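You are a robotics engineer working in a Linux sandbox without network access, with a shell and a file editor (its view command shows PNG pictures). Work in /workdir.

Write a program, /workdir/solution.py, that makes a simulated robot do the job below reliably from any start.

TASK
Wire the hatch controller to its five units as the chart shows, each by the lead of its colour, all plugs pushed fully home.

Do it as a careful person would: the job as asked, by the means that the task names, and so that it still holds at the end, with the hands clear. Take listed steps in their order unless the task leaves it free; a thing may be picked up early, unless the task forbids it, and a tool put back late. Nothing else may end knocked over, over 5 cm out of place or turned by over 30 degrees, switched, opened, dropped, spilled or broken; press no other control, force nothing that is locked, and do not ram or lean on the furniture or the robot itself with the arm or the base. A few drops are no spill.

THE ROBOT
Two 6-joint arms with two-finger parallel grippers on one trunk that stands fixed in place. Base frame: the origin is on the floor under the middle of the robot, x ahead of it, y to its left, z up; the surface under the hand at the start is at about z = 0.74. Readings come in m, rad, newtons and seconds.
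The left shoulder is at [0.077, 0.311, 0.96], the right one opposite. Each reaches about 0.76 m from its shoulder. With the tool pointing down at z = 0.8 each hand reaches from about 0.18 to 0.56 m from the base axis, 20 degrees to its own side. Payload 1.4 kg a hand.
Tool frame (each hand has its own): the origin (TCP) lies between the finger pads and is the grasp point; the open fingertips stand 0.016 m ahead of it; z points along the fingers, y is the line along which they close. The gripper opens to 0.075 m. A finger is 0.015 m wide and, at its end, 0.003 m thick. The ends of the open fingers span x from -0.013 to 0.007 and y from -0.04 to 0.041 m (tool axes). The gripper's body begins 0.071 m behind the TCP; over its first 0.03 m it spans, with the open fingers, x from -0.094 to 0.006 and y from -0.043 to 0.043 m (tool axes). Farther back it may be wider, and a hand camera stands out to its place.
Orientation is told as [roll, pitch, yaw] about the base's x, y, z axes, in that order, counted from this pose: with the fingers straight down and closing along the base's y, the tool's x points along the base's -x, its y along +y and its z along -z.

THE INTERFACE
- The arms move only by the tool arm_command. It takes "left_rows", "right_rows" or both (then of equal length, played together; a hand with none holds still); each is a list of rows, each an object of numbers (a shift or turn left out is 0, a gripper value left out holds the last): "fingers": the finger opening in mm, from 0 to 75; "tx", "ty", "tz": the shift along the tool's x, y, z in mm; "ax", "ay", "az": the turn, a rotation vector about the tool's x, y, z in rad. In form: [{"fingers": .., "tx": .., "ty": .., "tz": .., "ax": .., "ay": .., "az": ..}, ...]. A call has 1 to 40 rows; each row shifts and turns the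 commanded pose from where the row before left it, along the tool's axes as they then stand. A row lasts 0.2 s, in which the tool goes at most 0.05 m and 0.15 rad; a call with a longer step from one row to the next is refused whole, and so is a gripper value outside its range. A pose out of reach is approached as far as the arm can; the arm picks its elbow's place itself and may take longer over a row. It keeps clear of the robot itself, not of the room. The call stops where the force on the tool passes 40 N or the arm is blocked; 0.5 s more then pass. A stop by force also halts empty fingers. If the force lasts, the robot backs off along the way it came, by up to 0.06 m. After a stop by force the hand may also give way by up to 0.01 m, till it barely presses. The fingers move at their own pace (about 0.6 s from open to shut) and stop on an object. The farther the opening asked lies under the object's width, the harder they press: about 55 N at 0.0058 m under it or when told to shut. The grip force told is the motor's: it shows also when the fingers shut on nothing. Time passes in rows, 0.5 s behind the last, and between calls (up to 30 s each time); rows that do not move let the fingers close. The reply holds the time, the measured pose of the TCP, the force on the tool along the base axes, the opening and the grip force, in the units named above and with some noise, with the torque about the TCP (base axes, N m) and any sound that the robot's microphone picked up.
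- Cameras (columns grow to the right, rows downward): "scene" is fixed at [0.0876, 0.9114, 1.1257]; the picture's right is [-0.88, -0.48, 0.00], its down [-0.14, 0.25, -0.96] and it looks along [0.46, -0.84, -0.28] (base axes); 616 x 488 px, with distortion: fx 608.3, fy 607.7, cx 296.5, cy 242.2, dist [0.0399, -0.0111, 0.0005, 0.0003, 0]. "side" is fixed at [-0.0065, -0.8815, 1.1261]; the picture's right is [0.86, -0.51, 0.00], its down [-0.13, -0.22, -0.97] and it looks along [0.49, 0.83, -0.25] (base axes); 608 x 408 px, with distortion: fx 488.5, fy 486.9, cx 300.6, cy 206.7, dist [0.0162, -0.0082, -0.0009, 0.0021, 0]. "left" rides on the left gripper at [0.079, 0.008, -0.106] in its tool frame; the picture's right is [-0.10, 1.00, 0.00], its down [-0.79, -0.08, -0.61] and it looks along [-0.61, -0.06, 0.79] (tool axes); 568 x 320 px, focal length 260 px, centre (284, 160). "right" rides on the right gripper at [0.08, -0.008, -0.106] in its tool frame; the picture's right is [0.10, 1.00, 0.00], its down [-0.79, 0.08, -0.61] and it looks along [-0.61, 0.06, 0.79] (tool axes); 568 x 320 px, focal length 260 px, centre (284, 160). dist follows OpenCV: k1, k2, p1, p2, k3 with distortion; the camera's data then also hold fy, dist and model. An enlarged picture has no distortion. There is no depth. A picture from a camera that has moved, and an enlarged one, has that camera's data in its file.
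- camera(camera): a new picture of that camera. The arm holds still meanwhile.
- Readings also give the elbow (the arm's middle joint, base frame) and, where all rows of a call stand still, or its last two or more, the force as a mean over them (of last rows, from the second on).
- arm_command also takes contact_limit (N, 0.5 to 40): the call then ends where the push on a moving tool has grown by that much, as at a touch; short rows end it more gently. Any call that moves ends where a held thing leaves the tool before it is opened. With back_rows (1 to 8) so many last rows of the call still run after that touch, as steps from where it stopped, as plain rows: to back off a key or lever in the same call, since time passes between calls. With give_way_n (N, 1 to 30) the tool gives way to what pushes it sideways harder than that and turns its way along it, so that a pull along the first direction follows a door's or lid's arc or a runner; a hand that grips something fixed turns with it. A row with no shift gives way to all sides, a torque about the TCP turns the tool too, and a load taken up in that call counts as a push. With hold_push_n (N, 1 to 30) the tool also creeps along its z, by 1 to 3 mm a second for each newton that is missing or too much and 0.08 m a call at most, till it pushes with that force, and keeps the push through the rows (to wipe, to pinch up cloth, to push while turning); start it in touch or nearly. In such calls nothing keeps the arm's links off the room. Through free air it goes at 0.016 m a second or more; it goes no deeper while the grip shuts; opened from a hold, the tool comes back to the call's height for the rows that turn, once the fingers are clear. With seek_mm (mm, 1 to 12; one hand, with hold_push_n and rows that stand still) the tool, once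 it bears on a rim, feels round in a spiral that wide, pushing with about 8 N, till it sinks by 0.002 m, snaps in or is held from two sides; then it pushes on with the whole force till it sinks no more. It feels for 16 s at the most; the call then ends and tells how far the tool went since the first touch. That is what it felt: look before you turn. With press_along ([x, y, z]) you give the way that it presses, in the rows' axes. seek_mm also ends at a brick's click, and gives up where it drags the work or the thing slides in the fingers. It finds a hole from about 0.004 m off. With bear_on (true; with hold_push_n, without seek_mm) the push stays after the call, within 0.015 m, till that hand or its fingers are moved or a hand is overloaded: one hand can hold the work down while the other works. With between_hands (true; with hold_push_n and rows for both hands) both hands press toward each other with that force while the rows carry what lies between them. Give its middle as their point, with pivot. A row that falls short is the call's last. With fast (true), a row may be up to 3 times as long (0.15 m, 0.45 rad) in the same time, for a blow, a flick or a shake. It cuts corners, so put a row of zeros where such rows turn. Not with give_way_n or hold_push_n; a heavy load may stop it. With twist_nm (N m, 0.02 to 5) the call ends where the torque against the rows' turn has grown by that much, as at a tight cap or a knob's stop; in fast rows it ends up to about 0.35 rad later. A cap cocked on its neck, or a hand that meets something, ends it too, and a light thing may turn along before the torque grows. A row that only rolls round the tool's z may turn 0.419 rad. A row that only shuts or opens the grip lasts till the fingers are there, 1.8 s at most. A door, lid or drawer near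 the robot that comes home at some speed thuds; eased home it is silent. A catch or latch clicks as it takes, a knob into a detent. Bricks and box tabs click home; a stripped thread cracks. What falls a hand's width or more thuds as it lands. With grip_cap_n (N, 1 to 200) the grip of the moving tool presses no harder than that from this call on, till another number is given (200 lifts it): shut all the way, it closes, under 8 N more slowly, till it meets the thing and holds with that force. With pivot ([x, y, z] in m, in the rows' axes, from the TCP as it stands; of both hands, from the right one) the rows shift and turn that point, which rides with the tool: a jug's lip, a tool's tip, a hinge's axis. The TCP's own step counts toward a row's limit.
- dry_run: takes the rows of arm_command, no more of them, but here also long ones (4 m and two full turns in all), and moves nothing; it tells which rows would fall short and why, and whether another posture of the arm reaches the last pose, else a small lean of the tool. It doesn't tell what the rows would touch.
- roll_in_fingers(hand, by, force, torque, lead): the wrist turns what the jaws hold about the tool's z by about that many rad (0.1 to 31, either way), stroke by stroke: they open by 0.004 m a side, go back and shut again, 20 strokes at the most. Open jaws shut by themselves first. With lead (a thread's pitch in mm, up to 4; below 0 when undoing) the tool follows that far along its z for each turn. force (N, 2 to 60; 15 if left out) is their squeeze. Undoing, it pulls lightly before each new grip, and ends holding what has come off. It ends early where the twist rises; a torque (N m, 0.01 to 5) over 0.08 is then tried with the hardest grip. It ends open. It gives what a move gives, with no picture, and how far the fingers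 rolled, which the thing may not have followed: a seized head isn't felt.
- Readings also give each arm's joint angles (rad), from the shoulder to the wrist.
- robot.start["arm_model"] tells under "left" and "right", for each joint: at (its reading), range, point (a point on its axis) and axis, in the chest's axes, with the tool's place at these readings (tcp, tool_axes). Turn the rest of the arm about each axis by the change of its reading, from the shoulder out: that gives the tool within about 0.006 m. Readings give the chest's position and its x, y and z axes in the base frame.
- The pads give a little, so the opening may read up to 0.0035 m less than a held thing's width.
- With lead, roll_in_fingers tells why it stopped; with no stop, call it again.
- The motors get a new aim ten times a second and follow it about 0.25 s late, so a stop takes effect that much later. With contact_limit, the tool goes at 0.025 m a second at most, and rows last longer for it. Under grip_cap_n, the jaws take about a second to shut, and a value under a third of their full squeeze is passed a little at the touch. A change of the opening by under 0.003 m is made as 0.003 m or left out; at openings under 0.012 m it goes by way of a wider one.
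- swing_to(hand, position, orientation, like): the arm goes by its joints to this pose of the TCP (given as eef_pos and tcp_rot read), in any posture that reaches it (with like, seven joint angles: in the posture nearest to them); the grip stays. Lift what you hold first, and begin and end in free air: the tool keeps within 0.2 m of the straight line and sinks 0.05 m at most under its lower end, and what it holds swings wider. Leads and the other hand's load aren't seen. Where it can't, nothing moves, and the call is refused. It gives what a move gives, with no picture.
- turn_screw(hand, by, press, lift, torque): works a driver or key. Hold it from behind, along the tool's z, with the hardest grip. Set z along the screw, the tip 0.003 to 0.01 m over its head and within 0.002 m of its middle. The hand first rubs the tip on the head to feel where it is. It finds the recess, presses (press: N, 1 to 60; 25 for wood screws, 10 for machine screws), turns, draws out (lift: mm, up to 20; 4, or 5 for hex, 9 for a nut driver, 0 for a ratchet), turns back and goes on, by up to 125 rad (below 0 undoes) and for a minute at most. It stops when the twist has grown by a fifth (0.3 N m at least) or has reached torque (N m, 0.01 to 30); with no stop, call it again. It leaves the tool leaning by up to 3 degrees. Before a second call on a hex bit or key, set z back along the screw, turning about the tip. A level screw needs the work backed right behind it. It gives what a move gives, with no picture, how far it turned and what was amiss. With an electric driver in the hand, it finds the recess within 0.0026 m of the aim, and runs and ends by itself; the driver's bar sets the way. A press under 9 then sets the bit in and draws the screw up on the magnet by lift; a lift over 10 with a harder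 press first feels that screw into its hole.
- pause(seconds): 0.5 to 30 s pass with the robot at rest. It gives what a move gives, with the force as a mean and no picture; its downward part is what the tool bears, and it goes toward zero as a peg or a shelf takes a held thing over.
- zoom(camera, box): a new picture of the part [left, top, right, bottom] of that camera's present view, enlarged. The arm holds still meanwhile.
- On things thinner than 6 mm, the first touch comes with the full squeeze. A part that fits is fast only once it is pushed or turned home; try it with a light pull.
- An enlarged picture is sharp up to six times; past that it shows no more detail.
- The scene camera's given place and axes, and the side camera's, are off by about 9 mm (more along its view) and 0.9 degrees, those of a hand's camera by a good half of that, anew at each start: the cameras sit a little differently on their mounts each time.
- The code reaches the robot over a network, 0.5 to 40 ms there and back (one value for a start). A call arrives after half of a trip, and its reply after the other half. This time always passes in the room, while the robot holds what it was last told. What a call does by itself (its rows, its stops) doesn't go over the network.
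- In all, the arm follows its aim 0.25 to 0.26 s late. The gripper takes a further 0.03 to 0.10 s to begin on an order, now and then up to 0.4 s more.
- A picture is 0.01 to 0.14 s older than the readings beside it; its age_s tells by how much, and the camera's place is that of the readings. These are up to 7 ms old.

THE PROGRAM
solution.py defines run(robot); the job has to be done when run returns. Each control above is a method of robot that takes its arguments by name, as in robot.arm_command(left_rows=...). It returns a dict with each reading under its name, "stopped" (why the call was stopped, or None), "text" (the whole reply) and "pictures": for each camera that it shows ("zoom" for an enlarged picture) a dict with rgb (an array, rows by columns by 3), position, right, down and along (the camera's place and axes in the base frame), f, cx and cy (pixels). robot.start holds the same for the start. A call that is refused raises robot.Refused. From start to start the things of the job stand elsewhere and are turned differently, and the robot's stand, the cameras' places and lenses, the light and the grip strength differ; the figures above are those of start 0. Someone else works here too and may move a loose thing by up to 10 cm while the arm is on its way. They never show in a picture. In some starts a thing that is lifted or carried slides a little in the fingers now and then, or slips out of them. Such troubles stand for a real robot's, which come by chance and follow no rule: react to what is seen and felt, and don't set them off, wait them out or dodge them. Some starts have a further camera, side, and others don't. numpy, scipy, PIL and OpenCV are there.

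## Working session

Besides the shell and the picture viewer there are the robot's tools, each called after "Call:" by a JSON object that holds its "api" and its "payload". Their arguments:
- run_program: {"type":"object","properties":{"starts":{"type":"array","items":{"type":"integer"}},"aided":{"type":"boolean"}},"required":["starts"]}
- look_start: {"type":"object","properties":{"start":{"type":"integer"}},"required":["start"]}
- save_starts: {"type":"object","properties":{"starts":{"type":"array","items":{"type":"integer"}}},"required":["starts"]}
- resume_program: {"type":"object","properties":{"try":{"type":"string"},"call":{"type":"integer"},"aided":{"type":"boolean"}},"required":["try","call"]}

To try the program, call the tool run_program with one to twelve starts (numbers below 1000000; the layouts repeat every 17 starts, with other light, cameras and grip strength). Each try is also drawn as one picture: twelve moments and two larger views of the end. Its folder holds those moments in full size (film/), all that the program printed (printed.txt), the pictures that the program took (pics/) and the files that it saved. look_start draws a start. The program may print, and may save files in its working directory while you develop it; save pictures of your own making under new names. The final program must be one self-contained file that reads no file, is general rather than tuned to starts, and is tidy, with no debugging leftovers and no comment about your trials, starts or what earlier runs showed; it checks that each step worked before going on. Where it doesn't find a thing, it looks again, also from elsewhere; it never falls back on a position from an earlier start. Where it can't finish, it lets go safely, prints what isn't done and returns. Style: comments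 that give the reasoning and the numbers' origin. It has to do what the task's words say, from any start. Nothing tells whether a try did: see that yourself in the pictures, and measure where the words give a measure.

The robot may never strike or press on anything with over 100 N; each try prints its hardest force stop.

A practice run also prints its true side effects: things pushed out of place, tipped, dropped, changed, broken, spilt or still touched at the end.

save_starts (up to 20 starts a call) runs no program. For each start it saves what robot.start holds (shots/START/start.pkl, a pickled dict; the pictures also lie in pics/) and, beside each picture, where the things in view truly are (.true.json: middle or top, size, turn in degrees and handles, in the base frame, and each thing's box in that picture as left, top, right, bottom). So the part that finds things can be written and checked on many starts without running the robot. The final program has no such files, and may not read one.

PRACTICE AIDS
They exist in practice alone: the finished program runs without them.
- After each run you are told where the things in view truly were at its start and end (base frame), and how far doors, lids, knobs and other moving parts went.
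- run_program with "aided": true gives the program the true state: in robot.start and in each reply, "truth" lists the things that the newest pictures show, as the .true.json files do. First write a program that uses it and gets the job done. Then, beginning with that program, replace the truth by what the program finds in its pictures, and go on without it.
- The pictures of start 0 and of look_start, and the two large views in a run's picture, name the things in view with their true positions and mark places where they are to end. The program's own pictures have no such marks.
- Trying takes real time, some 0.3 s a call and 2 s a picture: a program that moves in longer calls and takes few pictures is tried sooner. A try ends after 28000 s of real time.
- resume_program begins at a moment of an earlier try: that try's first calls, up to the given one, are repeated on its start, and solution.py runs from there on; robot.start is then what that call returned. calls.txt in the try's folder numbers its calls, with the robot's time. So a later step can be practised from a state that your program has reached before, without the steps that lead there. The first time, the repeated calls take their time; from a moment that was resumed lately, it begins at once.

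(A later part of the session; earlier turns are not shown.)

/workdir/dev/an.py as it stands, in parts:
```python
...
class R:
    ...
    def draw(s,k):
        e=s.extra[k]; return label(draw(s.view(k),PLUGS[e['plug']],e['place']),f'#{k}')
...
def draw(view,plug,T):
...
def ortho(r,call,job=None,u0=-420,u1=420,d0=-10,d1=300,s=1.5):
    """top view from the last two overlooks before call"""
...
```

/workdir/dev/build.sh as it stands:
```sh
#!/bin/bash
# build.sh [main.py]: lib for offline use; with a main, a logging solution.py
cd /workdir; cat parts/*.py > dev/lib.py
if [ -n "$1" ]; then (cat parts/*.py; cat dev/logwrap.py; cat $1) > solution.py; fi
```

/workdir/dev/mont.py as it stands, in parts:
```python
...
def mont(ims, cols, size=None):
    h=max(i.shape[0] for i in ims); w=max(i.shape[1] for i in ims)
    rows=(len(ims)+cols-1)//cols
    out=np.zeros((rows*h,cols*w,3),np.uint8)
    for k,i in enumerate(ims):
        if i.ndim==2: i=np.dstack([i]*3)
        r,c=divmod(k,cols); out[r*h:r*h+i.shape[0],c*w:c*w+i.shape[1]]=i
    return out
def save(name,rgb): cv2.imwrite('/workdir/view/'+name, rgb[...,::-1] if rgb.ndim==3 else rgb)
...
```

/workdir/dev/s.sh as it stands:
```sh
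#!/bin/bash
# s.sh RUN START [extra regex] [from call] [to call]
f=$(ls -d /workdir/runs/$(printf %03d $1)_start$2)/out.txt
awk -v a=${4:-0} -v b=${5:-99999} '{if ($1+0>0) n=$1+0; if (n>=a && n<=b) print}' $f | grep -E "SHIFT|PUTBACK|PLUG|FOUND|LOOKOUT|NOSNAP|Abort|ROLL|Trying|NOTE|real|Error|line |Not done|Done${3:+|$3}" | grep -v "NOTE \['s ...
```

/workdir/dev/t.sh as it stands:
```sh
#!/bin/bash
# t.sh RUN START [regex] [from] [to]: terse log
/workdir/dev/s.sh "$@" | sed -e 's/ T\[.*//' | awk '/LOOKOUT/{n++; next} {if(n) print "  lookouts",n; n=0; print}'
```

```bash
cd /workdir; cat parts/40_plugs.py parts/45_table.py; cat dev/logwrap.py dev/main.py
```

```text
# ---------------------------------------------------------------- plugs
# A plug's frame: the origin in the middle of the grip's front face, x along the nose, z up.

class Plug:
    """The shape of a lead's two plugs. Sizes are given in mm, as measured in close-ups."""

    def __init__(self, colour, section, nose_section, nose):
        grip, edge, boot = 28.0, 1.5, 10.0   # the grip's length and edge radius, the boot's length
        self.colour, self.round = colour, len(section) == 1
        self.width, self.height = section[0] * MM, section[-1] * MM
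        self.nose, self.grip, self.boot = nose * MM, grip * MM, boot * MM
        self.middle = np.array([-self.grip / 2, 0, 0])
        angles = (np.arange(32) + 0.5) * 2 * np.pi / 32
        circle = np.c_[np.cos(angles), np.sin(angles)]
        rings = []
        for bend in np.linspace(0, np.pi / 2, 4):
            across, back = edge * np.cos(bend), edge * (1 - np.sin(bend))
            if self.round:   # a sharp front edge and a rounded rear one
                ring = circle * (section[0] / 2 - edge + across)
                rings += [(0, ring), (back - grip, ring)]
            else:
                ring = np.sign(circle) * (np.array(section) / 2 - edge) + circle * across
                rings += [(-back, ring), (back - grip, ring)]
        cone = [(-grip, circle * 7.7 / 2), (-grip - boot, circle * 5.6 / 2)]
        pin = [(x, (circle if self.round else np.sign(circle)) * nose_section / 2) for x in (0, nose)]
        self.parts = [np.vstack([np.c_[np.full(32, x), ring] for x, ring in part]) * MM
                      for part in (rings, cone, pin)]


PLUGS = {p.colour: p for p in (
    Plug("white", (13,), (5.5,), 10), Plug("red", (13,), (5.5,), 10), Plug("green", (12,), (3.5,), 14),
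    Plug("blue", (17, 10), (12, 4.5), 9), Plug("yellow", (17, 14), (11.8, 7.8), 13))}


def tint(rgb, colour):
    """How much of a lead's colour pixels hold. It is 0 for grey, except for the white lead."""
    r, g, b = np.moveaxis(rgb, -1, 0)
    if colour == "red":
        return r - 1.35 * g + 0.35 * b - np.maximum(b - g, 0)
    if colour == "green":
        return g - np.maximum(r, b)
    if colour == "blue":
        return b - np.maximum(r, g)
    if colour == "yellow":
        return np.minimum(r, g) - b
    return np.minimum(np.minimum(r, g), b)


def purity(rgb, colour):
    """0 for grey to 1 for a coloured lead, in light or shade. 15 keeps the grain of dark parts out."""
    return np.clip(tint(rgb, colour) / (rgb.max(axis=-1) + 15) / 0.3 - 0.33, 0, 1)


class View:
    """A shot with its camera's pose, freed of its colour cast, and what is hidden in it."""

    def __init__(self, shot, camera, hidden, table):
        self.shot, self.camera, self.hidden, self.table = shot, camera, hidden, table
        cast = np.median((shot.rgb[::4, ::4] + 1.0) / (shot.grey[::4, ::4, None] + 1), axis=(0, 1))
        self.rgb = blur((shot.rgb / np.clip(cast, 0.85, 1.15)).astype(np.float32), 0.7)

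    def pixels(self, points):
        return self.shot.pixels(carry(inverse(self.camera), points))

    def scale(self, point):
        """Pixels per mm at a point."""
        return self.shot.f * MM / np.maximum(carry(inverse(self.camera), point)[..., 2], 0.03)

    def pick(self, image, pixels):
        columns, rows = np.moveaxis(np.clip(np.round(pixels), 0, self.shot.size - 1).astype(int), -1, 0)
        return image[rows, columns]

    def clear(self, pixels):
        return self.shot.shows(pixels) & (self.pick(self.hidden, pixels) == 0)

    def at_height(self, pixels, height):
        """Where the rays through pixels come down to a height; far off for rays that don't."""
        rays = self.shot.rays(pixels) @ self.camera[:3, :3].T
        return self.camera[:3, 3] + rays * ((height - self.camera[2, 3]) / np.minimum(rays[..., 2:], -0.02))

    @cached_property
    def table_scale(self):
        pixels = np.stack(np.meshgrid(*map(np.arange, self.shot.size)), axis=-1)
        return self.scale(self.at_height(pixels, self.table)).astype(np.float32)

    @cached_property
    def whiteness(self):
        """How many times lighter each pixel is than the median over 60 mm round it."""
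        scale = np.clip(np.median(self.table_scale), 0.5, 10)
        shrink = max(1, int(2 * scale))
        small, hidden = self.shot.grey[::shrink, ::shrink].astype(np.uint8), self.hidden[::shrink, ::shrink] > 0
        small[hidden] = 0 if hidden.all() else np.percentile(small[~hidden], 60)
        ground = cv2.resize(cv2.medianBlur(small, 2 * int(30 * scale / shrink) + 1), self.shot.size.tolist())
        return tint(self.rgb, "white") / np.maximum(ground, 1)

    def lead(self, colour, least_white=1.12):
        """The pixels of a lead's colour. The default takes in a white lead's shaded side, and some lit table too."""
        mask = self.whiteness > least_white if colour == "white" else purity(self.rgb, colour) > 0.5
        return (mask & (self.hidden == 0)).astype(np.uint8)


def outline(plug, place, view):
    """Points (plug frame) 0.7 mm apart on the outline of grip and boot, with normals in the picture."""
    scale = view.scale(place[:3, 3])
    projected = [view.pixels(carry(place, part)).astype(np.float32) for part in plug.parts]
    loops = [cv2.convexHull(p, returnPoints=False).ravel() for p in projected]
    loops = [np.r_[loop, loop[0]] for loop in loops]
    sides = [np.diff(p[loop], axis=0) for p, loop in zip(projected, loops)]
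    outward = [s[:, ::-1] * (1, -1) / (norm(s)[:, None] + 1e-9) for s in sides]
    nose_in_front = carry(inverse(place), view.camera[:3, 3])[0] > 0
    points, normals = [], []
    for i in (0, 1):
        run = np.r_[0, np.cumsum(norm(sides[i]) + 1e-9)]
        at = np.linspace(0, run[-1], int(min(run[-1] / (0.7 * scale), 300)), endpoint=False)
        on = np.column_stack([np.interp(at, run, plug.parts[i][loops[i], k]) for k in range(3)])
        pixels = view.pixels(carry(place, on))
        keep = on[:, 0] > -plug.grip - plug.boot + 0.3 * MM   # the cable goes on from the boot's end
        for k in [1 - i, 2][:1 + nose_in_front]:
            beyond = np.einsum("ijk,jk->ij", pixels[:, None] - projected[k][loops[k][:-1]], outward[k])
            keep &= beyond.max(axis=1) > 0.5 * scale
        points.append(on[keep])
        normals.append(outward[i][np.searchsorted(run, at, side="right") - 1][keep])
    return np.vstack(points), np.vstack(normals)


def colour_ends(profiles, colour):
    """Along rows of pixels that run outward: how steeply the lead's colour falls, and where it truly ends."""
    level = tint(profiles, colour)
    border = np.zeros(level.shape, bool)
    if colour == "white":   # its shaded side is no lighter than the table, only than its shadow
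        border[:, 3:-3] = level[:, 1:-5] > 1.12 * level[:, 6:]
    else:
        inside = purity(profiles, colour) > 0.5
        border[:, 3:-3] = inside[:, 1:-5] & ~inside[:, 6:]
    return -np.gradient(level, axis=1), border


def any_contrast(profiles, colour):
    """As colour_ends, for a held plug, which the gripper's shade makes almost black in part."""
    change = 50 * norm(np.gradient(np.log(profiles + 15), axis=1))
    border = np.zeros(change.shape, bool)
    border[:, 3:-3] = (colour == "white") | (purity(profiles[:, 6:], colour) < 0.5)
    return change, border


def find_edges(plug, place, view, reach, edge_test=colour_ends):
    """The plug's edges within reach mm of its expected outline.

    Gives outline points, their normals, the pixels found, and how many points were in view.
    """
    scale = view.scale(place[:3, 3])
    points, normals = outline(plug, place, view)
    pixels = view.pixels(carry(place, points))
    shown = view.clear(pixels) & view.clear(pixels + 3 * normals)
    points, normals, pixels = points[shown], normals[shown], pixels[shown]
    if not len(points):
        return points, normals, pixels, 0
    half = int(reach * scale) + 4
    steps = np.arange(-half, half + 1.0)
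    fall, border = edge_test(sample(view.rgb, pixels[:, None] + steps[:, None] * normals[:, None]), plug.colour)
    merit = fall * border / (1 + (steps / half) ** 2)
    rows, best = np.arange(len(points)), np.clip(merit.argmax(axis=1), 1, 2 * half - 1)
    shift = peak_shift(fall[rows, best - 1], fall[rows, best], fall[rows, best + 1])
    found = merit[rows, best] > 1.0
    edges = pixels + (steps[best] + np.clip(shift, -1, 1))[:, None] * normals
    return points[found], normals[found], edges[found], len(points)


def fit_plug(plug, guess, view, doubt, reaches=(3, 2, 1, 0.6), edge_test=colour_ends):
    """Fit the plug's outline to its edges in a view.

    doubt holds the guess's standard deviations along and about the axes that it would have unrolled.
    Gives the pose, the share of the outline in view that agrees with it, and that part's count.
    """
    place, agree, shown = guess, 0, 0
    scaled = np.kron(np.eye(2), (inverse(unrolled(guess)) @ guess)[:3, :3]) / np.array(doubt)[:, None]
    prior = scaled.T @ scaled
    for reach in reaches:
        points, normals, found, shown = find_edges(plug, place, view, reach, edge_test)
        for _ in range(3):
            scale, relative, off = view.scale(place[:3, 3]), inverse(view.camera) @ place, inverse(guess) @ place
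            seen = carry(relative, points)
            miss = np.sum((view.shot.pixels(seen) - found) * normals, axis=1)
            by_seen = np.c_[normals, -np.sum(normals * seen[:, :2], axis=1) / seen[:, 2]]
            by_point = by_seen * view.shot.f / seen[:, 2:] @ relative[:3, :3]
            jac = np.c_[by_point, np.cross(points, by_point)]
            sigma = np.hypot(0.6, 0.12 * scale)
            weight = sigma ** -2 / (1 + (miss / max(sigma, 0.25 * reach * scale)) ** 2) ** 2
            slope = prior @ np.r_[off[:3, 3], turn_vector(off[:3, :3])] + jac.T @ (miss * weight)
            step = -np.linalg.solve(prior + jac.T @ (jac * weight[:, None]), slope)
            place, agree = place @ pose(step[:3], turn(step[3:])), int(np.sum(np.abs(miss) < 2 * sigma))
    return place, agree / max(shown, 1), agree


def thick_spots(view, plug):
    """Places on the table where the lead's colour is wider than a cable: maybe its plugs."""
    # Cables are at most 6 mm thick, grips at least 10 mm; a white one loses a third in the shade.
    least, scale = 3.4 if plug.colour == "white" else 4.2, view.table_scale
    radius = cv2.distanceTransform(view.lead(plug.colour), cv2.DIST_L2, 0) / scale
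    cores = ((radius - 0.3 / scale > least) & (scale > 0.5)).astype(np.uint8)
    count, labels, _, middles = cv2.connectedComponentsWithStats(cores)
    spots = []
    for label in range(1, count):
        core = labels == label
        if radius[core].max() < 18 and 8 < np.sum(scale[core] ** -2) < 1500:
            spots.append(view.at_height(middles[label], view.table + plug.height / 2))
    return spots


def match_plug(view, plug, spot, roll):
    """The level poses near a spot whose outlines lie best on edges that fall outward, best first."""
    scale = view.scale(spot)   # the search works at one sample per mm
    if plug.colour == "white":
        signal = 2.5 * np.log(tint(view.rgb, "white") + 10)
    else:
        signal = purity(view.rgb, plug.colour)
    half, slack = 45, 12
    middle = view.pixels(spot)
    places = middle + np.stack(np.meshgrid(*[np.arange(-half - slack, half + slack + 1)] * 2), -1) * scale
    patch = blur(sample(blur(signal, 0.5 * scale), places), 0.7)
    fall = -np.stack(np.gradient(patch)[::-1], axis=-1) * view.clear(places)[..., None]
    fall = (fall / (norm(fall)[..., None] + 0.08)).astype(np.float32)
    matches = []
    for yaw in np.arange(0, 360, 10) * DEG:
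        place = level_pose(spot, yaw) @ pose(-plug.middle, turn((roll, 0, 0)))
        points, normals = outline(plug, place, view)
        cells = np.round(half + (view.pixels(carry(place, points)) - middle) / scale)
        columns, rows = np.clip(cells, 0, 2 * half).astype(int).T
        pattern = np.zeros((2 * half + 1, 2 * half + 1, 2), np.float32)
        np.add.at(pattern, (rows, columns), normals / len(points))
        score = cv2.matchTemplate(fall, pattern, cv2.TM_CCORR)
        row, col = np.unravel_index(score.argmax(), score.shape)
        found = view.at_height(middle + (np.array([col, row]) - slack) * scale, spot[2])
        matches.append((float(score[row, col]), pose(found - spot) @ place))
    peaks = [m for i, m in enumerate(matches) if m[0] >= max(matches[i - 1][0], matches[i - 35][0])]
    return sorted(peaks, key=lambda m: -m[0])


# Doubt of a lying plug's pose: free on the table, but only a cable under it can raise or tip it.
LYING = (20 * MM, 20 * MM, 2 * MM, 1.5 * DEG, 2 * DEG, 12 * DEG)
# From afar its size in the picture tells too little of its height, so it is taken to lie flat.
FLAT = (20 * MM, 20 * MM, 0.2 * MM, 0.5 * DEG, 0.5 * DEG, 12 * DEG)
# A twisted cable can throw it on its side or prop it up at any roll.
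TUMBLED = (20 * MM, 20 * MM, 1.5 * MM, 15 * DEG, 5 * DEG, 12 * DEG)


def recognise(view, plug, spot, doubt):
    """The pose of a plug that lies near a spot and the share of its outline that agrees; or None, 0."""
    def best_fit(rolls, middle, doubt):
        guesses = [guess for roll in rolls for score, guess in match_plug(view, plug, middle, roll)[:2] if score > 0.25]
        fits = [fit_plug(plug, guess, view, doubt) for guess in guesses]
        return max(fits, key=lambda fit: fit[1] * fit[2], default=(None, 0, 0))

    place, share, count = best_fit([0], spot, doubt)
    flat = share
    if 0.25 < share < 0.85:
        rolls = [0] if plug.round else np.array([0, 45, 90, -45]) * DEG
        tumbled = best_fit(rolls, view.at_height(view.pixels(spot), view.table + plug.width / 2 + 2 * MM), TUMBLED)
        if tumbled[1] > max(share + 0.1, 0.7 if plug.colour == "white" else 0.6):   # with more freedom it has to fit better
            place, share, count = tumbled
    trace("recognise", plug.colour, spot, flat, share, count, view=view, plug=plug, place=place, spot=spot)
    return (place, share) if share > 0.55 and count > 50 else (None, 0)


# ---------------------------------------------------------------- what is on the table

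# The equipment as blocks, in mm: from and to what u, from and to how far behind the fronts, height.
BOXES = [(-334, -266, 0, 50, 74), (-330, -270, 8, 40, 88),     # lamp and its lens
         (-244, -200, 0, 44, 72),                              # sensor
         (-179, -121, 0, 58, 70), (-162, -138, 17, 41, 84),    # motor and its shaft
         (-101, 101, 0, 70, 72),                               # controller
         (121, 239, 0, 50, 68), (121, 239, 30, 60, 138),       # screen and its display
         (261, 329, 0, 58, 68)]                                # reader
ROW_END = 334 * MM
TABLE_EDGE = 0.26   # before the fronts of the row, which is screwed to the table
# The chart (mm): a board that leans back by 30 degrees, on a base that is somewhat deeper.
CHART_WIDTH, CHART_HEIGHT, CHART_LEAN, CHART_BASE = 420, 265, 153, 193


class Table:
    """The obstacles, the plugs that are home, and the views taken since a lead was last moved."""

    def __init__(self, calibration):
        self.cal = calibration
        self.chart = 0, 100   # u of its middle, and how far its foot is behind the fronts (mm)
        self.home = set()
        self.views = []
        self.sightings = {}   # by colour, the pose of a plug that a hand has looked at closely but not moved
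        self.phantoms = []    # spots at which a close look found no plug after all

    def across(self, points):
        """How far points lie before the fronts, and to the right of port 3."""
        local = carry(inverse(self.cal.panel), points)
        return -local[..., 0], -local[..., 1]

    def spot(self, depth, right, height=0.0):
        depth, right = np.broadcast_arrays(depth, right)
        return carry(self.cal.panel, np.stack([-depth, -right, np.full(depth.shape, height - SOCKET_HEIGHT)], -1))

    def blocks(self):
        """Lowest and highest corners, in the panel's frame, of the equipment and of stairs round the chart."""
        middle, foot = self.chart   # it may be turned a little, which moves its corners by up to 20 mm
        stairs = [(middle - CHART_WIDTH / 2, middle + CHART_WIDTH / 2, foot - 20 + CHART_LEAN * i / 8,
                   foot + 20 + CHART_BASE, CHART_HEIGHT * (i + 1) / 8) for i in range(8)]
        return [np.array([(near, -right, 0), (far, -left, top)]) * MM - SOCKET_HEIGHT * UP
                for left, right, near, far, top in BOXES + stairs]

    def plugged(self):
        """Blocks round the plugs that are home and the stiff first piece of their cables."""
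        return [on_front(SOCKETS[name][0], 0) + np.array([(-48, -9, -8), (0, 9, 8)]) * MM for name in self.home]

    def clearance(self, points):
        """How far each point is from the nearest obstacle."""
        local = carry(inverse(self.cal.panel), points)
        return np.min([box_distance(local - (low + high) / 2, (high - low) / 2, 0)
                       for low, high in self.blocks() + self.plugged()], axis=0)

    def view(self, look, shot, blocks=None):
        """A view in which the gripper and the blocks are marked as hidden; by default all obstacles."""
        camera = self.cal.camera(look)
        hidden, panel = np.zeros(shot.grey.shape, np.uint8), inverse(camera) @ self.cal.panel
        for block in self.blocks() + self.plugged() if blocks is None else blocks:
            points = carry(panel, list(product(*np.linspace(*block, 5).T)))
            if (points[:, 2] > 0.02).any():
                fill_outline(hidden, shot.pixels(points[points[:, 2] > 0.02]))
        hidden = cv2.dilate(hidden, disc(shot.f * 0.008)) | gripper_mask(shot, self.cal.mount(look.side), look.opening)
        return View(shot, camera, hidden, self.cal.table)

    def find_chart(self, pictures):
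        """The chart's sides are two steps in brightness its width apart, on which views from all sides agree."""
        views = [self.view(look, shot, self.blocks()[:len(BOXES)]) for look, shot in pictures]
        step, scores = 3, []
        u, share = np.meshgrid(np.arange(-390, 391, step), np.linspace(0.1, 0.9, 40))
        for foot in range(80, 151, 10):
            points = self.spot(-(foot + CHART_LEAN * share) * MM, u * MM) + share[..., None] * CHART_HEIGHT * MM * UP
            rise = np.zeros(u.shape[1] - 2)
            for view in views:
                pixels = view.pixels(points)
                light, clear = np.log(sample(view.shot.grey, pixels) + 10), view.clear(pixels)
                rise += np.sum(np.clip(light[:, 2:] - light[:, :-2], -0.4, 0.4) * (clear[:, 2:] & clear[:, :-2]), axis=0)
            rise, apart = np.convolve(rise, np.hanning(9), "same"), CHART_WIDTH // step
            both = rise[:-apart] - rise[apart:]
            scores.append((both.max(), u[0, 1 + both.argmax()] + CHART_WIDTH / 2, foot))
        self.chart = max(scores)[1:]
        trace("chart", self.chart, max(scores)[0])

    def under_chart(self, point):
        depth, right = np.array(self.across(point)) / MM
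        return abs(right - self.chart[0]) < CHART_WIDTH / 2 and -depth > self.chart[1]


def cables(views, points, plug):
    """Which points have another lead than the plug's own in every view that shows them."""
    shown, empty = np.zeros((2, *points.shape[:-1]), bool)
    for view in views:
        pixels = view.pixels(points)
        mask = np.max([view.lead(colour, least_white=1.3) for colour in PLUGS if colour != plug.colour], axis=0)
        mask = cv2.dilate(mask, disc(view.shot.f * 0.012))   # two views agree to about 0.3 degrees
        shown |= view.clear(pixels)
        empty |= view.clear(pixels) & (view.pick(mask, pixels) == 0)
    return shown & ~empty


import pickle as _pickle, time as _time, traceback as _tb
np.set_printoptions(precision=2, suppress=True, linewidth=200)
_out = open('out.txt', 'w'); say = print; _L = None
def print(*a, **k): say(*a, **k, file=_out, flush=True)
def notes(o): return [t for t in o['text'].split('\n') if not t.startswith(('left_', 'right_', 'chest', 'time_s', 'head pan', 'left joints', 'right joints', 'stops so far', 'heard: snap'))]
def six(T): return np.r_[T[:3, 3] / MM, turn_vector(T[:3, :3]) / DEG]
def where(job, T): return '(d%d u%d %d°)' % (*(np.array(job.table.across(carry(T, (-0.014, 0, 0)))) / MM), heading(T) / DEG)
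def show(h): return '%s%d b%d%s' % ('B' if h.backward else 'F', round(h.tilt / DEG), round(h.back / MM), ' skew%d' % round(h.skew / DEG) if h.skew else '')
def _png(a): return cv2.imencode('.png', a)[1]
def trace(*a, **k):
    i = ''
    if k:
        v = k.pop('view', None); i = '#%d' % len(_L.extra)
        if v is not None: k.update(camera=v.camera, hidden=_png(v.hidden), table=v.table, call=v.shot.call)
        if 'plug' in k: k['plug'] = k['plug'].colour
        _L.extra.append(dict(k, kind=a[0]))
    print('%4d %5.0f %s%s' % (len(_L.log), _L.now, '' if a[0].isupper() else '   ', ' '.join('%.2f' % x if isinstance(x, float) else str(x) for x in a)), i)
_shot_init = Shot.__init__
def _init(s, p): _shot_init(s, p); s.call = p.get('call')
Shot.__init__ = _init
class Log:
    def __init__(s, r): s.r = r; s.log = []; s.start = r.start; s.Refused = r.Refused; s.tag = ''; s.extra = []; s.now = 0; s.states = {}
    def __getattr__(s, n):
        f = getattr(s.r, n)
        def g(**k):
            t = _time.time(); o = f(**k); s.now = o.get('time_s', s.now)
            d = {a: b for a, b in o.items() if a != 'pictures'}
            for p in o.get('pictures', {}).values(): p['call'] = len(s.log)
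            d['pictures'] = {c: dict(p, rgb=cv2.imencode('.jpg', p['rgb'], [cv2.IMWRITE_JPEG_QUALITY, 97, cv2.IMWRITE_JPEG_SAMPLING_FACTOR, cv2.IMWRITE_JPEG_SAMPLING_FACTOR_444])[1]) for c, p in o.get('pictures', {}).items()}
            s.log.append((n, k, d, _time.time() - t, s.tag))
            if n in ('arm_command', 'swing_to') and notes(o): trace('NOTE', notes(o))
            return o
        return g
    def dump(s):
        _pickle.dump((s.start, s.log), open('log.pkl', 'wb')); _pickle.dump(s.extra, open('extra.pkl', 'wb')); _pickle.dump(s.states, open('states.pkl', 'wb'))
_run = run
def run(robot):
    global _L
    _L = Log(robot); t = _time.time()
    try: main(_L)
    except Exception: print(_tb.format_exc()[-1200:]); say('EXC')
    finally: _L.dump(); print('real', round(_time.time() - t), 'cpu', round(_time.process_time()))
class Abort(Exception): pass
_tries = {}
def truth(job, plug):
    P = {}
    for n, k, d, *_ in _L.log[::-1]:
        if n not in ('camera', 'zoom'): break
        for t in d.get('truth', []):
            if t['name'] == plug.colour + ' plug': P[tuple(np.round(t['centre'], 2))] = t
    return ' '.join('T[d%d u%d z%d %d°]' % (*(np.array(job.table.across(t['centre'])) / MM), (t['centre'][2] - 0.7395) / MM, (t['yaw'] + 270) % 360 - 180) for t in P.values())
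def checkpoint(job, name):
    _tries[name] = _tries.get(name, 0) + 1
    c = job.cal
    _L.states[len(_L.log)] = _pickle.dumps(dict(values=c.values, fingertips=c.fingertips, looks=[(k.side, k.q, k.opening, k.marks, k.play) for k in c.looks[:12] + c.looks[12:][-30:]], chart=job.table.chart, home=job.table.home, arms=[{n: getattr(a, n) for n in ('lag', 'play', 'sag', 'aim', 'q', 'opening')} for a in job.arms], adrift=job.arms[0].adrift))
    if _tries[name] > MAX_TRIES: raise Abort(name)
MAX_TRIES = 8
main = _run
```

```bash
cd /workdir; dev/t.sh 22 62 . 233 270 | cut -c1-200; dev/t.sh 22 25 . 664 710 | cut -c1-200;  dev/t.sh 22 27 . 775 820 | cut -c1-200; grep -l "leant" runs/*/out.txt runs/*/*/out.txt 2>/dev/null | head -20; ls runs | tail -3
```

```text
 233 151 recognise green [ 0.25 -0.15 0.74] 1.00 1.00 142 #27
 233 151 FOUND green (d201 u206 2°)1.00 (d205 u144 0°)1.00
 233 151 SHIFT green right (d201 u206 2°) -> (d120 u200 0°) 0.05 F-12 b14 
 238 158 close green 1.00 131 [-3.62 -2.95 1.8 -0.58 0.48 0.37] #28
 238 158 hold F-12 b14 {5: 0.0, 9: 0.0, 14: 0.0, 19: 0.0, 23: 0.0} 
 241 159 close green 1.00 128 [-0.27 0.16 0.1 0.18 -0.56 0.09] #29
 241 159 gaps 39.00 39.00 
 242 161 down [-2.54 -0.43 2.44] 
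 244 164 down [ 0.05 -0.39 2.23] 
 246 167 down [2.23 0.89 2.24] 
 248 168 width -1.20 
 253 173 NOTE ['the right forearm leant on something, up to 5 N'] 
 254 174 NOTE ['the right forearm leant on something, up to 8 N'] 
 255 176 NOTE ['the right forearm leant on something, up to 8 N'] 
 268 179 recognise green [ 0.25 -0.15 0.74] 1.00 1.00 142 #30
 269 179 recognise green [ 0.33 -0.21 0.74] 1.00 1.00 125 #31
 269 179 FOUND green (d205 u142 -2°)1.00 (d119 u199 0°)1.00
 269 179 SHIFT green left (d205 u142 -2°) -> (d105 u-219 59°) 0.032 F-12 b14 skew12 
 664 458 FOUND yellow (d168 u-226 72°)0.99 
 664 458 PLUG port 5 yellow right (d168 u-226 72°) F35 b16 
 668 463 close yellow 0.42 51 [-8.03 -2.57 6.71 -5.76 7.07 1.02] #76
 668 463 recognise yellow [0.29 0.26 0.75] 0.57 0.98 126 #77
 668 463 hold F35 b16 {14: 0.23, 16: 0.22, 19: 0.21, 22: 0.19} 
 672 465 close yellow 0.40 45 [-9.26 -1.57 4.92 -3.35 4.72 0.3 ] #78
 672 465 recognise yellow [0.29 0.26 0.75] 0.49 1.00 117 #79
 672 465 gaps 39.00 3.00 
 ! a pose is out of reach.
 685 472 FOUND yellow (d166 u-226 73°)1.00
 685 472 PLUG port 5 yellow right (d166 u-226 73°) F35 b16 
 689 478 close yellow 0.46 57 [-7.89 -1.53 7.22 -5.42 6.58 0.61] #80
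 689 478 recognise yellow [0.29 0.26 0.75] 0.59 1.00 132 #81
 689 478 hold F35 b16 {14: 0.24, 16: 0.23, 19: 0.21, 22: 0.21} 
 693 481 close yellow 0.38 44 [-9.12 -1.03 4.71 -3.2 4.62 0.26] #82
 693 481 recognise yellow [0.3 0.26 0.75] 0.49 1.00 117 #83
 693 481 gaps 39.00 3.00 
 ! a pose is out of reach.
 706 489 FOUND yellow (d166 u-227 73°)1.00
 706 489 SHIFT yellow left (d166 u-227 73°) -> (d90 u80 20°) 0.013 F10 b14 
 710 494 close yellow 0.55 76 [-6.29 1.13 10.22 7.14 5.16 -0.2 ] #84
 710 494 recognise yellow [0.29 0.26 0.75] 0.27 1.00 144 #85
 710 494 hold F10 b14 {5: 0.24, 9: 0.27, 14: 0.23, 19: 0.21, 23: 0.23} 
 775 592 recognise red [ 0.28 -0.14 0.74] 1.00 1.00 106 #86
 775 592 FOUND red (d169 u198 -77°)1.00
 775 592 PLUG port 1 red left (d169 u198 -77°) F35 b16 
 779 597 close red 1.00 106 [ 5.82 -1.36 3.4 0.03 -0.97 0.02] #87
 779 597 hold F35 b14 {14: 0.24, 16: 0.27, 19: 0.3, 22: 0.31} 
 783 599 close red 1.00 93 [ 0.03 -0.25 1.47 -0.03 -0.15 0.02] #88
 783 599 gaps 5.00 39.00 
 ! a pose is out of reach.
 796 606 FOUND red (d169 u204 -77°)1.00
 796 606 PLUG port 1 red left (d169 u204 -77°) F35 b16 
 800 611 close red 1.00 109 [-0.24 0.83 -1.41 -0. 0.24 -0.07] #89
 800 611 hold F35 b14 {14: 0.25, 16: 0.26, 19: 0.29, 22: 0.31} 
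 804 613 close red 1.00 96 [-0.71 -0.76 0.29 -0.1 0.2 0.03] #90
 804 613 gaps 5.00 39.00 
 ! a pose is out of reach.
 817 620 FOUND red (d169 u203 -77°)1.00
 817 620 SHIFT red left (d169 u203 -77°) -> (d90 u-84 -10°) 0.014 F10 b14 
runs/022_start62/out.txt
022_start43
022_start49
022_start62
```

```bash
cd /workdir; dev/t.sh 22 43 'FOUND|PLUG|SHIFT|!|close|hold|gaps|down|width|held|enter|push|seated|RESEAT|NOSNAP|NOTE|PUTBACK' 463 1400 | cut -c1-200
```

```text
 463 356 FOUND yellow (d140 u-253 96°)0.85 (d95 u123 -81°)1.00
 463 356 PLUG SCREEN yellow left (d95 u123 -81°) F35 b16 
 467 362 close yellow 1.00 134 [ -2.1 -0.99 0.96 -12.2 -0.44 0.02] #47
 467 362 hold F35 b16 {14: 0.0, 16: 0.0, 19: 0.0, 22: 0.0} 
 471 363 close yellow 1.00 120 [ -0.13 -0.1 0.26 -12.34 0.19 0.08] #48
 471 363 gaps 39.00 37.00 
 472 366 down [-0.08 -0.92 0.08] 
 474 367 width -1.00 
 480 374 held yellow [-0.35 -0.1 -0.46 -0.73 0.43 -0.03] 0.81 89 16.00 #49
 493 383 enter SCREEN [0. 0.] [-2.34 -0.7 0.78] [ 3.75 0.11 -0.01] [ 8.05 0.12 -0.01] 
 496 386 NOSNAP 24 -1.71 
 497 390 push 28 0.00 snap 
 503 393 seated SCREEN [ 0.4 0.23 -0.2 -0.68 -0.05 0.06] 1.00 132 #50
 516 399 FOUND yellow (d151 u-235 116°)1.00
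 516 399 PLUG port 5 yellow left (d151 u-235 116°) F35 b16 skew-12 
 520 406 close yellow 0.95 126 [ 3.8 4.47 -2.04 -10.04 0.71 0.18] #52
 520 406 hold F35 b16 skew-12 {14: 0.07, 16: 0.05, 19: 0.05, 22: 0.07} 
 524 407 close yellow 0.86 104 [-0.61 -1.97 1.04 -8.97 1.3 0.01] #53
 524 407 gaps 39.00 39.00 
 525 410 down [-0.3 1.12 0.54] 
 527 411 width -1.00 
 533 419 held yellow [-3.28 0.06 -1.51 1.78 3.33 0.25] 0.83 91 15.70 #54
 546 428 enter port 5 [0. 0.] [-2.63 0.99 1.08] [ 3.26 -0.06 0.05] [ 8.03 0.04 -0.03] 
 547 431 push 24 0.00 snap 
 553 435 seated port 5 [ 0.34 0.21 -0.29 -0.41 -0.39 0.34] 1.00 132 #55
 567 439 FOUND red (d-75 u483 164°)1.00 (d-90 u425 164°)1.00
 567 439 SHIFT red right (d-75 u483 164°) -> (d120 u-39 130°) 0.306 B0 b14 
 570 445 close red 1.00 104 [-2.65 -2.07 -2.47 -0.22 0.24 -0.18] #58
 570 445 hold B0 b5 {5: 0.0, 9: 0.0, 14: 0.0, 19: 0.0, 23: 0.0} 
 573 446 close red 1.00 98 [-0.88 0.09 0.17 -0.02 0.31 0.06] #59
 573 446 gaps 39.00 39.00 
 574 449 down [ 0.4 -0.84 0.53] 
 576 450 width -1.50 
 599 479 FOUND red (d112 u-32 89°)0.90 (d95 u337 -75°)0.96
 599 479 PLUG MOTOR red left (d112 u-32 89°) F35 b16 skew-24 
 603 485 close red 0.29 33 [ 2.83 2.31 3.83 -0.05 0.96 -0.18] #62
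 ! the red plug isn't where it seemed to be.
  lookouts 12
 702 549 FOUND red (d95 u337 -76°)0.96 
 702 549 PLUG MOTOR red left (d95 u337 -76°) F35 b16 
 706 554 close red 0.44 49 [ 4.79 -0.32 3.26 -0.11 -0.28 8.57] #68
 ! the fingers get no clean hold of the red plug.
  lookouts 12
 804 620 FOUND red (d96 u343 -68°)1.00 
 804 620 SHIFT red right (d96 u343 -68°) -> (d105 u-84 0°) 0.023 F35 b14 
 808 629 close red 1.00 106 [ 0.64 2.64 -2.39 -0.01 0.19 -0.01] #73
 808 629 hold F35 b14 {5: 0.0, 9: 0.0, 14: 0.0, 19: 0.0, 23: 0.0} 
 812 630 close red 1.00 92 [-0.23 0.03 0.22 -0.1 0.02 -0.12] #74
 812 630 gaps 39.00 39.00 
 813 633 down [ 0.47 -1.65 -1.28] 
 815 634 width -1.50 
  lookouts 12
 920 708 FOUND red (d108 u-76 24°)0.99 
 920 708 PLUG MOTOR red left (d108 u-76 24°) F35 b16 
 924 711 close red 1.00 102 [-0.47 0.92 0.87 0.13 4.43 -4.53] #77
 924 711 hold F35 b16 {14: 0.0, 16: 0.0, 19: 0.0, 22: 0.0} 
 928 713 close red 1.00 96 [-0.14 -0.18 0.11 -0.33 0.35 -0.04] #78
 928 713 gaps 39.00 39.00 
 929 715 down [-0.66 0.36 -1.15] 
 931 717 width -1.50 
 937 721 held red [-0.51 -0.22 0.58 -0.01 -1.82 -0.18] 0.69 57 11.50 #79
 950 730 enter MOTOR [0. 0.] [-3.65 -0.03 -1.52] [ 2.27 -0.08 -0.16] [ 3.88 -0.1 -0.2 ] 
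 953 735 push 24 0.00 snap 
 959 738 seated MOTOR [ 0.01 0.01 -0.11 -0.1 -0.39 -0.29] 1.00 111 #80
 972 742 FOUND red (d105 u-31 -13°)0.81
 972 742 PLUG port 1 red left (d105 u-31 -13°) F35 b16 
 976 746 close red 0.83 90 [-0.19 0.17 0.5 0.13 2.13 -2.66] #82
 976 746 hold F35 b16 {14: 0.05, 16: 0.06, 19: 0.08, 22: 0.12} 
 980 748 close red 0.81 77 [-0.46 -0.04 0.21 0.1 0.26 -0. ] #84
 980 748 gaps 39.00 11.00 
 981 750 down [ 2.76 -1.07 2.39] 
 983 754 down [ 9.34 -1.07 6.09] 
 987 755 close red 0.10 11 [-0.53 -2.44 -0.04 -0.07 0.04 -6.03] #86
 987 755 hold F35 b19 {14: 0.0, 19: 0.0, 22: 0.0} 
 991 757 close red 0.78 83 [ 0.25 -0.22 0.5 -0.16 -1.5 0.29] #89
 991 757 gaps 39.00 17.00 
 992 760 down [14.41 -1.64 8.93] 
 996 762 close red 0.80 97 [-0.51 -0.65 -0.81 -0.1 -3.04 -1.2 ] #91
 996 762 hold F35 b22 {14: 0.0, 22: 0.0} 
1000 764 close red 0.80 75 [-0.37 0.16 0.5 -0.01 2.87 0.09] #93
1000 764 gaps 39.00 15.00 
1001 766 down [ 7.08 -0.85 4.07] 
1003 770 down [ 6.16 -0.18 3.74] 
1005 773 down [ 4.78 -0.66 3.53] 
1009 775 close red 0.16 18 [ -0.24 -0.31 1.82 -0.05 -0.62 -11.52] #95
1009 775 hold F35 b14 {14: 0.0} 
1013 777 close red 1.00 95 [-0.47 0.22 0.48 -0.13 0.65 -0.02] #97
1014 779 down [ 3.46 -1.48 1.89] 
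1016 782 down [4.99 0.48 1.54] 
1018 785 down [ 4.59 -0.26 2.96] 
1020 787 width -1.50 
1026 791 held red [-0.06 0.02 -0.03 -0. 1.34 0.34] 0.53 44 11.50 #98
1039 802 enter port 1 [0. 0.] [-22.5 -11. -10.87] [-17.69 -16.37 -11.79] [ 1.39 -19.71 -0.83] 
1043 805 held red [-0.11 -0.08 -0.02 -0.03 0.13 -0.28] 0.63 53 11.50 #99
1056 815 enter port 1 [3.85 3.8 ] [-10.03 -8.86 1.25] [ 1.5 -13.9 2.81] [ 1.52 -14.6 2.85] 
1060 817 held red [-0.02 0.01 -0.04 -0.02 0.02 -0.04] 0.63 53 11.50 #100
1073 827 enter port 1 [6.95 3.36] [-9.64 -7.33 1.03] [ 1.45 -12.03 2.71] [ 1.54 -12.69 2.9 ] 
1077 830 held red [-0.07 -0.02 -0.01 -0.02 0.07 -0.16] 0.61 51 11.50 #101
1090 840 enter port 1 [9.52 4.51] [-15.08 -3.67 -2.2 ] [ 1.34 -8.35 3.07] [ 1.36 -7.77 2.93] 
1091 843 NOTE ['heard: pop'] 
1094 843 held red [-0.12 0.08 -0.18 -0. 0.47 0.01] 0.55 45 11.50 #102
1107 853 enter port 1 [10.8 2.8] [-7.27 23.34 -1.23] [ 1.16 20.68 -1.39] [ 1.21 22.81 -1.83] pop 
1111 855 held red [ 0.06 0.01 -0.02 0. -0.03 -0.03] 0.56 46 11.50 #103
1124 865 enter port 1 [3.83 4.21] [-8. 15.44 0.18] [ 1.24 12.81 0.23] [ 1.26 14.56 -0.39] pop 
1128 867 held red [ 0.11 -0.04 0. 0.01 -0.15 -0.09] 0.56 46 11.50 #104
1141 876 enter port 1 [-3.55 4.14] [-5.32 7.72 2.04] [1.22 3.98 2.07] [1.08 4.34 2.12] pop 
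1145 879 held red [-0.05 -0.01 0.06 -0.01 -0.09 -0.03] 0.60 50 11.50 #105
1158 888 enter port 1 [-5.47 6.43] [-3.16 3.3 4.29] [1.17 1.36 2.98] [1.19 1.49 2.81] pop 
 ! the red plug doesn't go into port 1.
1159 890 PUTBACK (d47 u-79 0°) -> (d60 u-99 0°) 0.00 
1178 901 FOUND red (d54 u-88 -1°)0.66
1178 901 PLUG port 1 red left (d54 u-88 -1°) F35 b16 
1182 906 close red 0.32 38 [ -0.78 0.46 -0.93 0.02 0.56 -10.71] #107
1182 906 hold F35 b16 {14: 0.0, 16: 0.0, 19: 0.0, 22: 0.0} 
1186 909 close red 0.54 55 [ 0.09 0.35 0.37 -0.12 -1.64 6.85] #109
1186 909 gaps 39.00 39.00 
1187 912 down [2.06 2.72 2.77] 
1189 915 down [ 0.4 -0.82 -1.34] 
1191 917 width -1.50 
1197 921 held red [ 1.92 -0.15 -0.45 0.02 8.66 0.1 ] 0.72 55 11.50 #111
1210 931 enter port 1 [0. 0.] [ 1.89 -0.59 3.36] [ 2.39 0.42 -2.15] [ 5.73 -0.13 -0.06] 
1211 935 push 24 0.00 snap 
1217 938 seated port 1 [ 0.07 -0. -0.06 -0.01 -0.2 -0.08] 1.00 100 #112
1223 945 seated port 4 [ 0.13 0.14 -0.18 -0.37 0.44 -1.43] 1.00 151 #113
1224 945 seated LAMP [ 0.19 -0.38 -0.18 0.03 -0.21 0.16] 0.61 71 #114
1225 945 seated port 3 [ 0.07 0.14 0.08 0.09 -0.15 -0.94] 0.99 133 #115
1226 945 seated SENSOR [ 0.03 -0.2 -0.19 0.02 0.33 0.28] 1.00 125 #116
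1227 945 seated port 2 [ 0.05 0.1 -0.1 -0.02 -0.16 -0.44] 1.00 129 #117
1228 945 seated port 5 [0. 0. 0. 0. 0. 0.] 0.00 0 #118
1229 945 seated MOTOR [-0.04 -0.11 -0.14 -0.19 -0.05 1.09] 1.00 138 #119
1230 945 seated port 1 [ 0.15 0.01 -0.13 0.16 -0.2 -0.2 ] 1.00 133 #120
1238 954 seated READER [ 0.18 -0.25 -0.07 0.59 1.09 -0.31] 1.00 146 #121
1239 954 seated SCREEN [-5.15 1.04 0.2 0.18 2.91 -8.05] 1.00 152 #122
1245 961 seated port 5 [0. 0. 0. 0. 0. 0.] 0.00 0 #123
1251 967 seated SCREEN [-4.68 0.93 0.35 -1.59 4.59 -3.36] 0.59 106 #124
1257 974 seated port 5 [0. 0. 0. 0. 0. 0.] 0.00 0 #125
1263 982 seated SCREEN [-4.46 1.19 -0.09 0.01 0.53 -8.74] 1.00 132 #126
1265 987 RESEAT SCREEN 5.16 
1270 994 down [-2.28 -1.43 -1.42] 
1272 995 width -1.00 
1275 999 NOSNAP 24 0.51 
1280 1003 NOSNAP 28 0.53 
1285 1007 NOSNAP 32 0.56 
1291 1011 seated SCREEN [ 0.09 -0.28 -0.37 1.39 -0.06 -0.34] 1.00 131 #127
1306 1015 FOUND yellow (d109 u75 115°)0.88
1306 1015 PLUG port 5 yellow right (d109 u75 115°) F35 b16 
1310 1022 close yellow 0.57 76 [ 1.57 5.32 3.14 1.74 -5.94 1.55] #131
 ! the fingers get no clean hold of the yellow plug.
1323 1028 FOUND yellow (d114 u76 -63°)1.00
1323 1028 PLUG port 5 yellow left (d114 u76 -63°) F35 b16 
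1329 1035 close yellow 1.00 128 [ 1.25 4.12 0.04 -0.51 1.19 -0.45] #135
1329 1035 hold F35 b16 {14: 0.0, 16: 0.0, 19: 0.0, 22: 0.0} 
1333 1037 close yellow 1.00 120 [-0.43 0. 0.1 -0.53 0.34 -0.03] #136
1333 1037 gaps 39.00 31.00 
1334 1039 down [-0.8 -1.74 -0.9 ] 
1336 1040 width -0.70 
1342 1047 held yellow [ 0.1 0.19 0.91 -0.87 -0.96 1.07] 0.83 91 16.30 #137
1355 1056 enter port 5 [0. 0.] [-3.95 0.4 -1.12] [ 3.06 -0.06 0.03] [ 8.37 0.42 -0.12] 
1356 1059 push 24 0.00 snap 
1362 1062 seated port 5 [ 0.35 0.31 -0.32 -0.33 -0.5 0.09] 1.00 132 #138
1368 1070 seated port 4 [-0.61 0.46 -0.24 -0.52 0.56 -0.91] 1.00 151 #139
1369 1070 seated LAMP [-0.26 -0.16 -0.08 0.02 -0.15 0.07] 0.57 67 #140
1370 1070 seated port 3 [-0.5 0.43 0.05 0.12 -0.14 -0.96] 1.00 132 #141
1371 1070 seated SENSOR [-0.43 0.03 -0.12 0.14 0.29 0.2 ] 1.00 127 #142
1372 1070 seated port 2 [-0.46 0.35 -0.12 -0.02 -0.14 -0.45] 1.00 128 #143
1373 1070 seated port 5 [-0.54 0.42 -0.42 -0.24 -0.16 -0.28] 1.00 161 #144
1374 1070 seated MOTOR [-0.54 0.15 -0.09 -0.16 0.02 1.07] 1.00 138 #145
1375 1070 seated port 1 [-0.37 0.29 -0.16 0.12 -0.08 -0.23] 1.00 132 #146
1381 1078 seated READER [ 0.13 0.04 -0.09 0.63 1.09 -0.29] 1.00 148 #147
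1382 1078 seated SCREEN [ 0.16 -0.04 -0.33 1.15 0.46 -0.12] 1.00 153 #148
Done: all ten plugs are seen to be home.
real 1808 cpu 92
```

```bash
cd /workdir; cat dev/py; sed -n 1,200p dev/an.py
```

```text
#!/bin/bash
# py: run stdin with "from an import *"
(echo "import sys; sys.path.insert(0,\"/workdir/dev\"); from an import *"; cat) > /tmp/_p.py; cd /workdir; python /tmp/_p.py "$@"
import sys,time,os; sys.path.insert(0,'/workdir/dev')
from mont import *; import lib; from lib import *; from mont import run
lib.trace=lambda *a,**k:None
def six(T): return np.r_[T[:3, 3] / MM, turn_vector(T[:3, :3]) / DEG]
lib.six=six; lib.truth=lambda *a:''; lib.checkpoint=lambda *a:None; lib.where=lambda *a:''; lib.show=lambda *a:''
np.set_printoptions(precision=2,suppress=True,linewidth=220)
class R:
    def __init__(s,n,st):
        s.dir=glob.glob(f'/workdir/runs/{n:03d}_*start{st}')[0]; s.start,s.log=pickle.load(open(s.dir+'/log.pkl','rb')); s.extra=pickle.load(open(s.dir+'/extra.pkl','rb'))
        s.ch={c:Chain(s.start,c) for c in SIDES}
    def shot(s,i):
        p=dict(list(s.log[i][2]['pictures'].values())[0]); p['rgb']=cv2.imdecode(p['rgb'],1); return Shot(p)
    def im(s,i,g=1.3): return np.ascontiguousarray((s.shot(i).rgb[::-1,::-1]*g).clip(0,255).astype(np.uint8))
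    def view(s,k):
        e=s.extra[k]; return View(s.shot(e['call']),e['camera'],cv2.imdecode(e['hidden'],0),e['table'])
    def draw(s,k):
        e=s.extra[k]; return label(draw(s.view(k),PLUGS[e['plug']],e['place']),f'#{k}')
    def whole(s,a,b,cam=None): return [i for i in range(a,min(b,len(s.log))) if s.log[i][0]=='camera' and cam in (None,s.log[i][1]['camera'])]
    def T(s,i,c):
        o=s.log[i][2]; return pose(o[c+'_eef_pos'],Rotation.from_euler('xyz',o[c+'_tcp_rot']).as_matrix()@FINGERS_DOWN)
    def q(s,i,c): return np.array(s.log[i][2][c+'_joint angles'])[Chain.JOINTS]
    def prev(s,i): return max(j for j in range(i) if 'left_eef_pos' in s.log[j][2])
    def truth(s,i,name):
        return [(np.array(t['centre']),round((t['yaw']+270)%360-180),t.get('tilt')) for t in s.log[i][2].get('truth',[]) if t['name']==name+' plug']
def rowsT(rows):
    T=np.eye(4); out=[]
    for r in rows: T=T@pose(np.array([r['tx'],r['ty'],r['tz']])*MM,turn(np.array([r['ax'],r['ay'],r['az']]))); out.append(T)
    return out
def label(im,t):
    im=np.ascontiguousarray(im); cv2.putText(im,t,(4,16),0,0.55,(0,255,255),1,cv2.LINE_AA); return im
def draw(view,plug,T):
    im=(view.shot.rgb*1.3).clip(0,255).astype(np.uint8)
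    cs,_=cv2.findContours(view.hidden,cv2.RETR_LIST,cv2.CHAIN_APPROX_SIMPLE); cv2.drawContours(im,cs,-1,(150,0,150),1)
    if T is not None:
        p,n,e,_=find_edges(plug,T,view,0.6)
        for u in view.pixels(carry(T,outline(plug,T,view)[0])): cv2.circle(im,tuple(int(a) for a in np.round(u*16)),10,(0,255,255),-1,shift=4)
        for u in e: cv2.circle(im,tuple(int(a) for a in np.round(u*16)),10,(255,0,255),-1,shift=4)
        u=view.pixels(carry(T,[plug.nose,0,0])); cv2.circle(im,tuple(int(a) for a in u),2,(255,255,0),-1)
    return im[::-1,::-1]
class FakeR:
    class Refused(Exception): pass
    def __init__(s,start): s.start=start
def restore(r,call=None):
    S=pickle.load(open(r.dir+'/states.pkl','rb')); k=max(c for c in S if call is None or c<=call); s=pickle.loads(S[k])
    job=Job(FakeR(r.start)); c=job.cal; c.values=s['values']; c.fingertips=s['fingertips']
    for side,q,op,marks,play in s['looks']:
        L=Look(side,q,op); L.marks=marks; L.play=play; c.looks.append(L)
    job.table.chart=s['chart'] if isinstance(s['chart'],tuple) else (s['chart'],110); job.table.home=s['home']
    for a,d in zip(job.arms,s['arms']): a.__dict__.update(d)
    return job
def at(job,plug,d,u,h): return level_pose(job.table.spot(d*MM,u*MM,plug.height/2),h*DEG)@pose(-plug.middle)
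def where(job, T): return '(d%d u%d %d°)' % (*(np.array(job.table.across(carry(T, (-0.014, 0, 0)))) / MM), heading(T) / DEG)
def show(h): return '%s%d b%d' % ('B' if h.backward else 'F', round(h.tilt / DEG), round(h.back/MM))
def ortho(r,call,job=None,u0=-420,u1=420,d0=-10,d1=300,s=1.5):
    """top view from the last two overlooks before call"""
    job=job or restore(r,call); T=job.table
    u,d=np.meshgrid(np.arange(u0,u1,s),np.arange(d0,d1,s)); P=T.spot(d*MM,u*MM,3*MM); out=np.zeros(u.shape+(3,)); best=np.zeros(u.shape)
    for c in SIDES:
        i=[i for i in r.whole(0,call,c) if all(r.log[i+j][0]=='zoom' for j in range(1,5)) and abs(np.diff(r.log[i+1][1]['box'][::2])-568/1.8)<2][-1]
        L=Look(c,r.q(r.prev(i),c),0)
        for j in range(1,5):
            v=T.view(L,r.shot(i+j),[]); px=v.pixels(P); w=v.clear(px)*v.scale(P); m=w>best
            out[m]=sample(v.shot.rgb,px)[m]; best[m]=w[m]
    im=(out*1.3).clip(0,255).astype(np.uint8)
    for x in range(-400,401,100):
        if u0<x<u1: im[::6,int((x-u0)/s)]=(255,255,255) if x==0 else (0,0,0)
    for y in (0,100,200): im[int((y-d0)/s),::6]=0
    return label(im,str(call))
```

```bash
cd /workdir; cat dev/mont.py | head -30; dev/build.sh; dev/py <<'EOF'
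r=R(22,43)
ims=[ortho(r,c) for c in (567,599,972,1178)]
save('a.png',mont(ims,2))
save('b.png',mont([r.draw(k) for k in (60,62,63,82,84,86)],3))
EOF
```

```text
import pickle, numpy as np, cv2, json, glob
def load(i): return pickle.load(open(f'/workdir/shots/{i}/start.pkl','rb'))
def mont(ims, cols, size=None):
    h=max(i.shape[0] for i in ims); w=max(i.shape[1] for i in ims)
    rows=(len(ims)+cols-1)//cols
    out=np.zeros((rows*h,cols*w,3),np.uint8)
    for k,i in enumerate(ims):
        if i.ndim==2: i=np.dstack([i]*3)
        r,c=divmod(k,cols); out[r*h:r*h+i.shape[0],c*w:c*w+i.shape[1]]=i
    return out
def save(name,rgb): cv2.imwrite('/workdir/view/'+name, rgb[...,::-1] if rgb.ndim==3 else rgb)
if __name__=='__main__':
    for a,rng in enumerate([range(0,6),range(6,12),range(12,17)]):
        save(f'scene{a}.png',mont([load(i)['pictures']['scene']['rgb'] for i in rng],3))
    for i in range(17):
        s=load(i)
        print(i,list(s['pictures']), s['pictures']['scene']['position'],s['pictures']['scene']['rgb'].shape, s['left_eef_pos'], s['pictures']['left']['f'], s['pictures']['left']['rgb'].shape, s['chest position'])
        seen={}
        for f in glob.glob(f'/workdir/shots/{i}/pics/*.true.json'):
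            for t in json.load(open(f))['things']:
                seen[(t['name'],tuple(t['centre']))]=t
        for k in sorted(seen):
            t=seen[k]
            if 'lead' not in k[0]: print('   ',k,t.get('size'),t.get('yaw'),t.get('tilt'))
def run(n,st=None):
    d=sorted(glob.glob(f'/workdir/runs/{n:03d}_start'+('*' if st is None else str(st))))[0]
    return pickle.load(open(d+'/log.pkl','rb'))
def pics(log):
    out=[]
    for i,e in enumerate(log):
```

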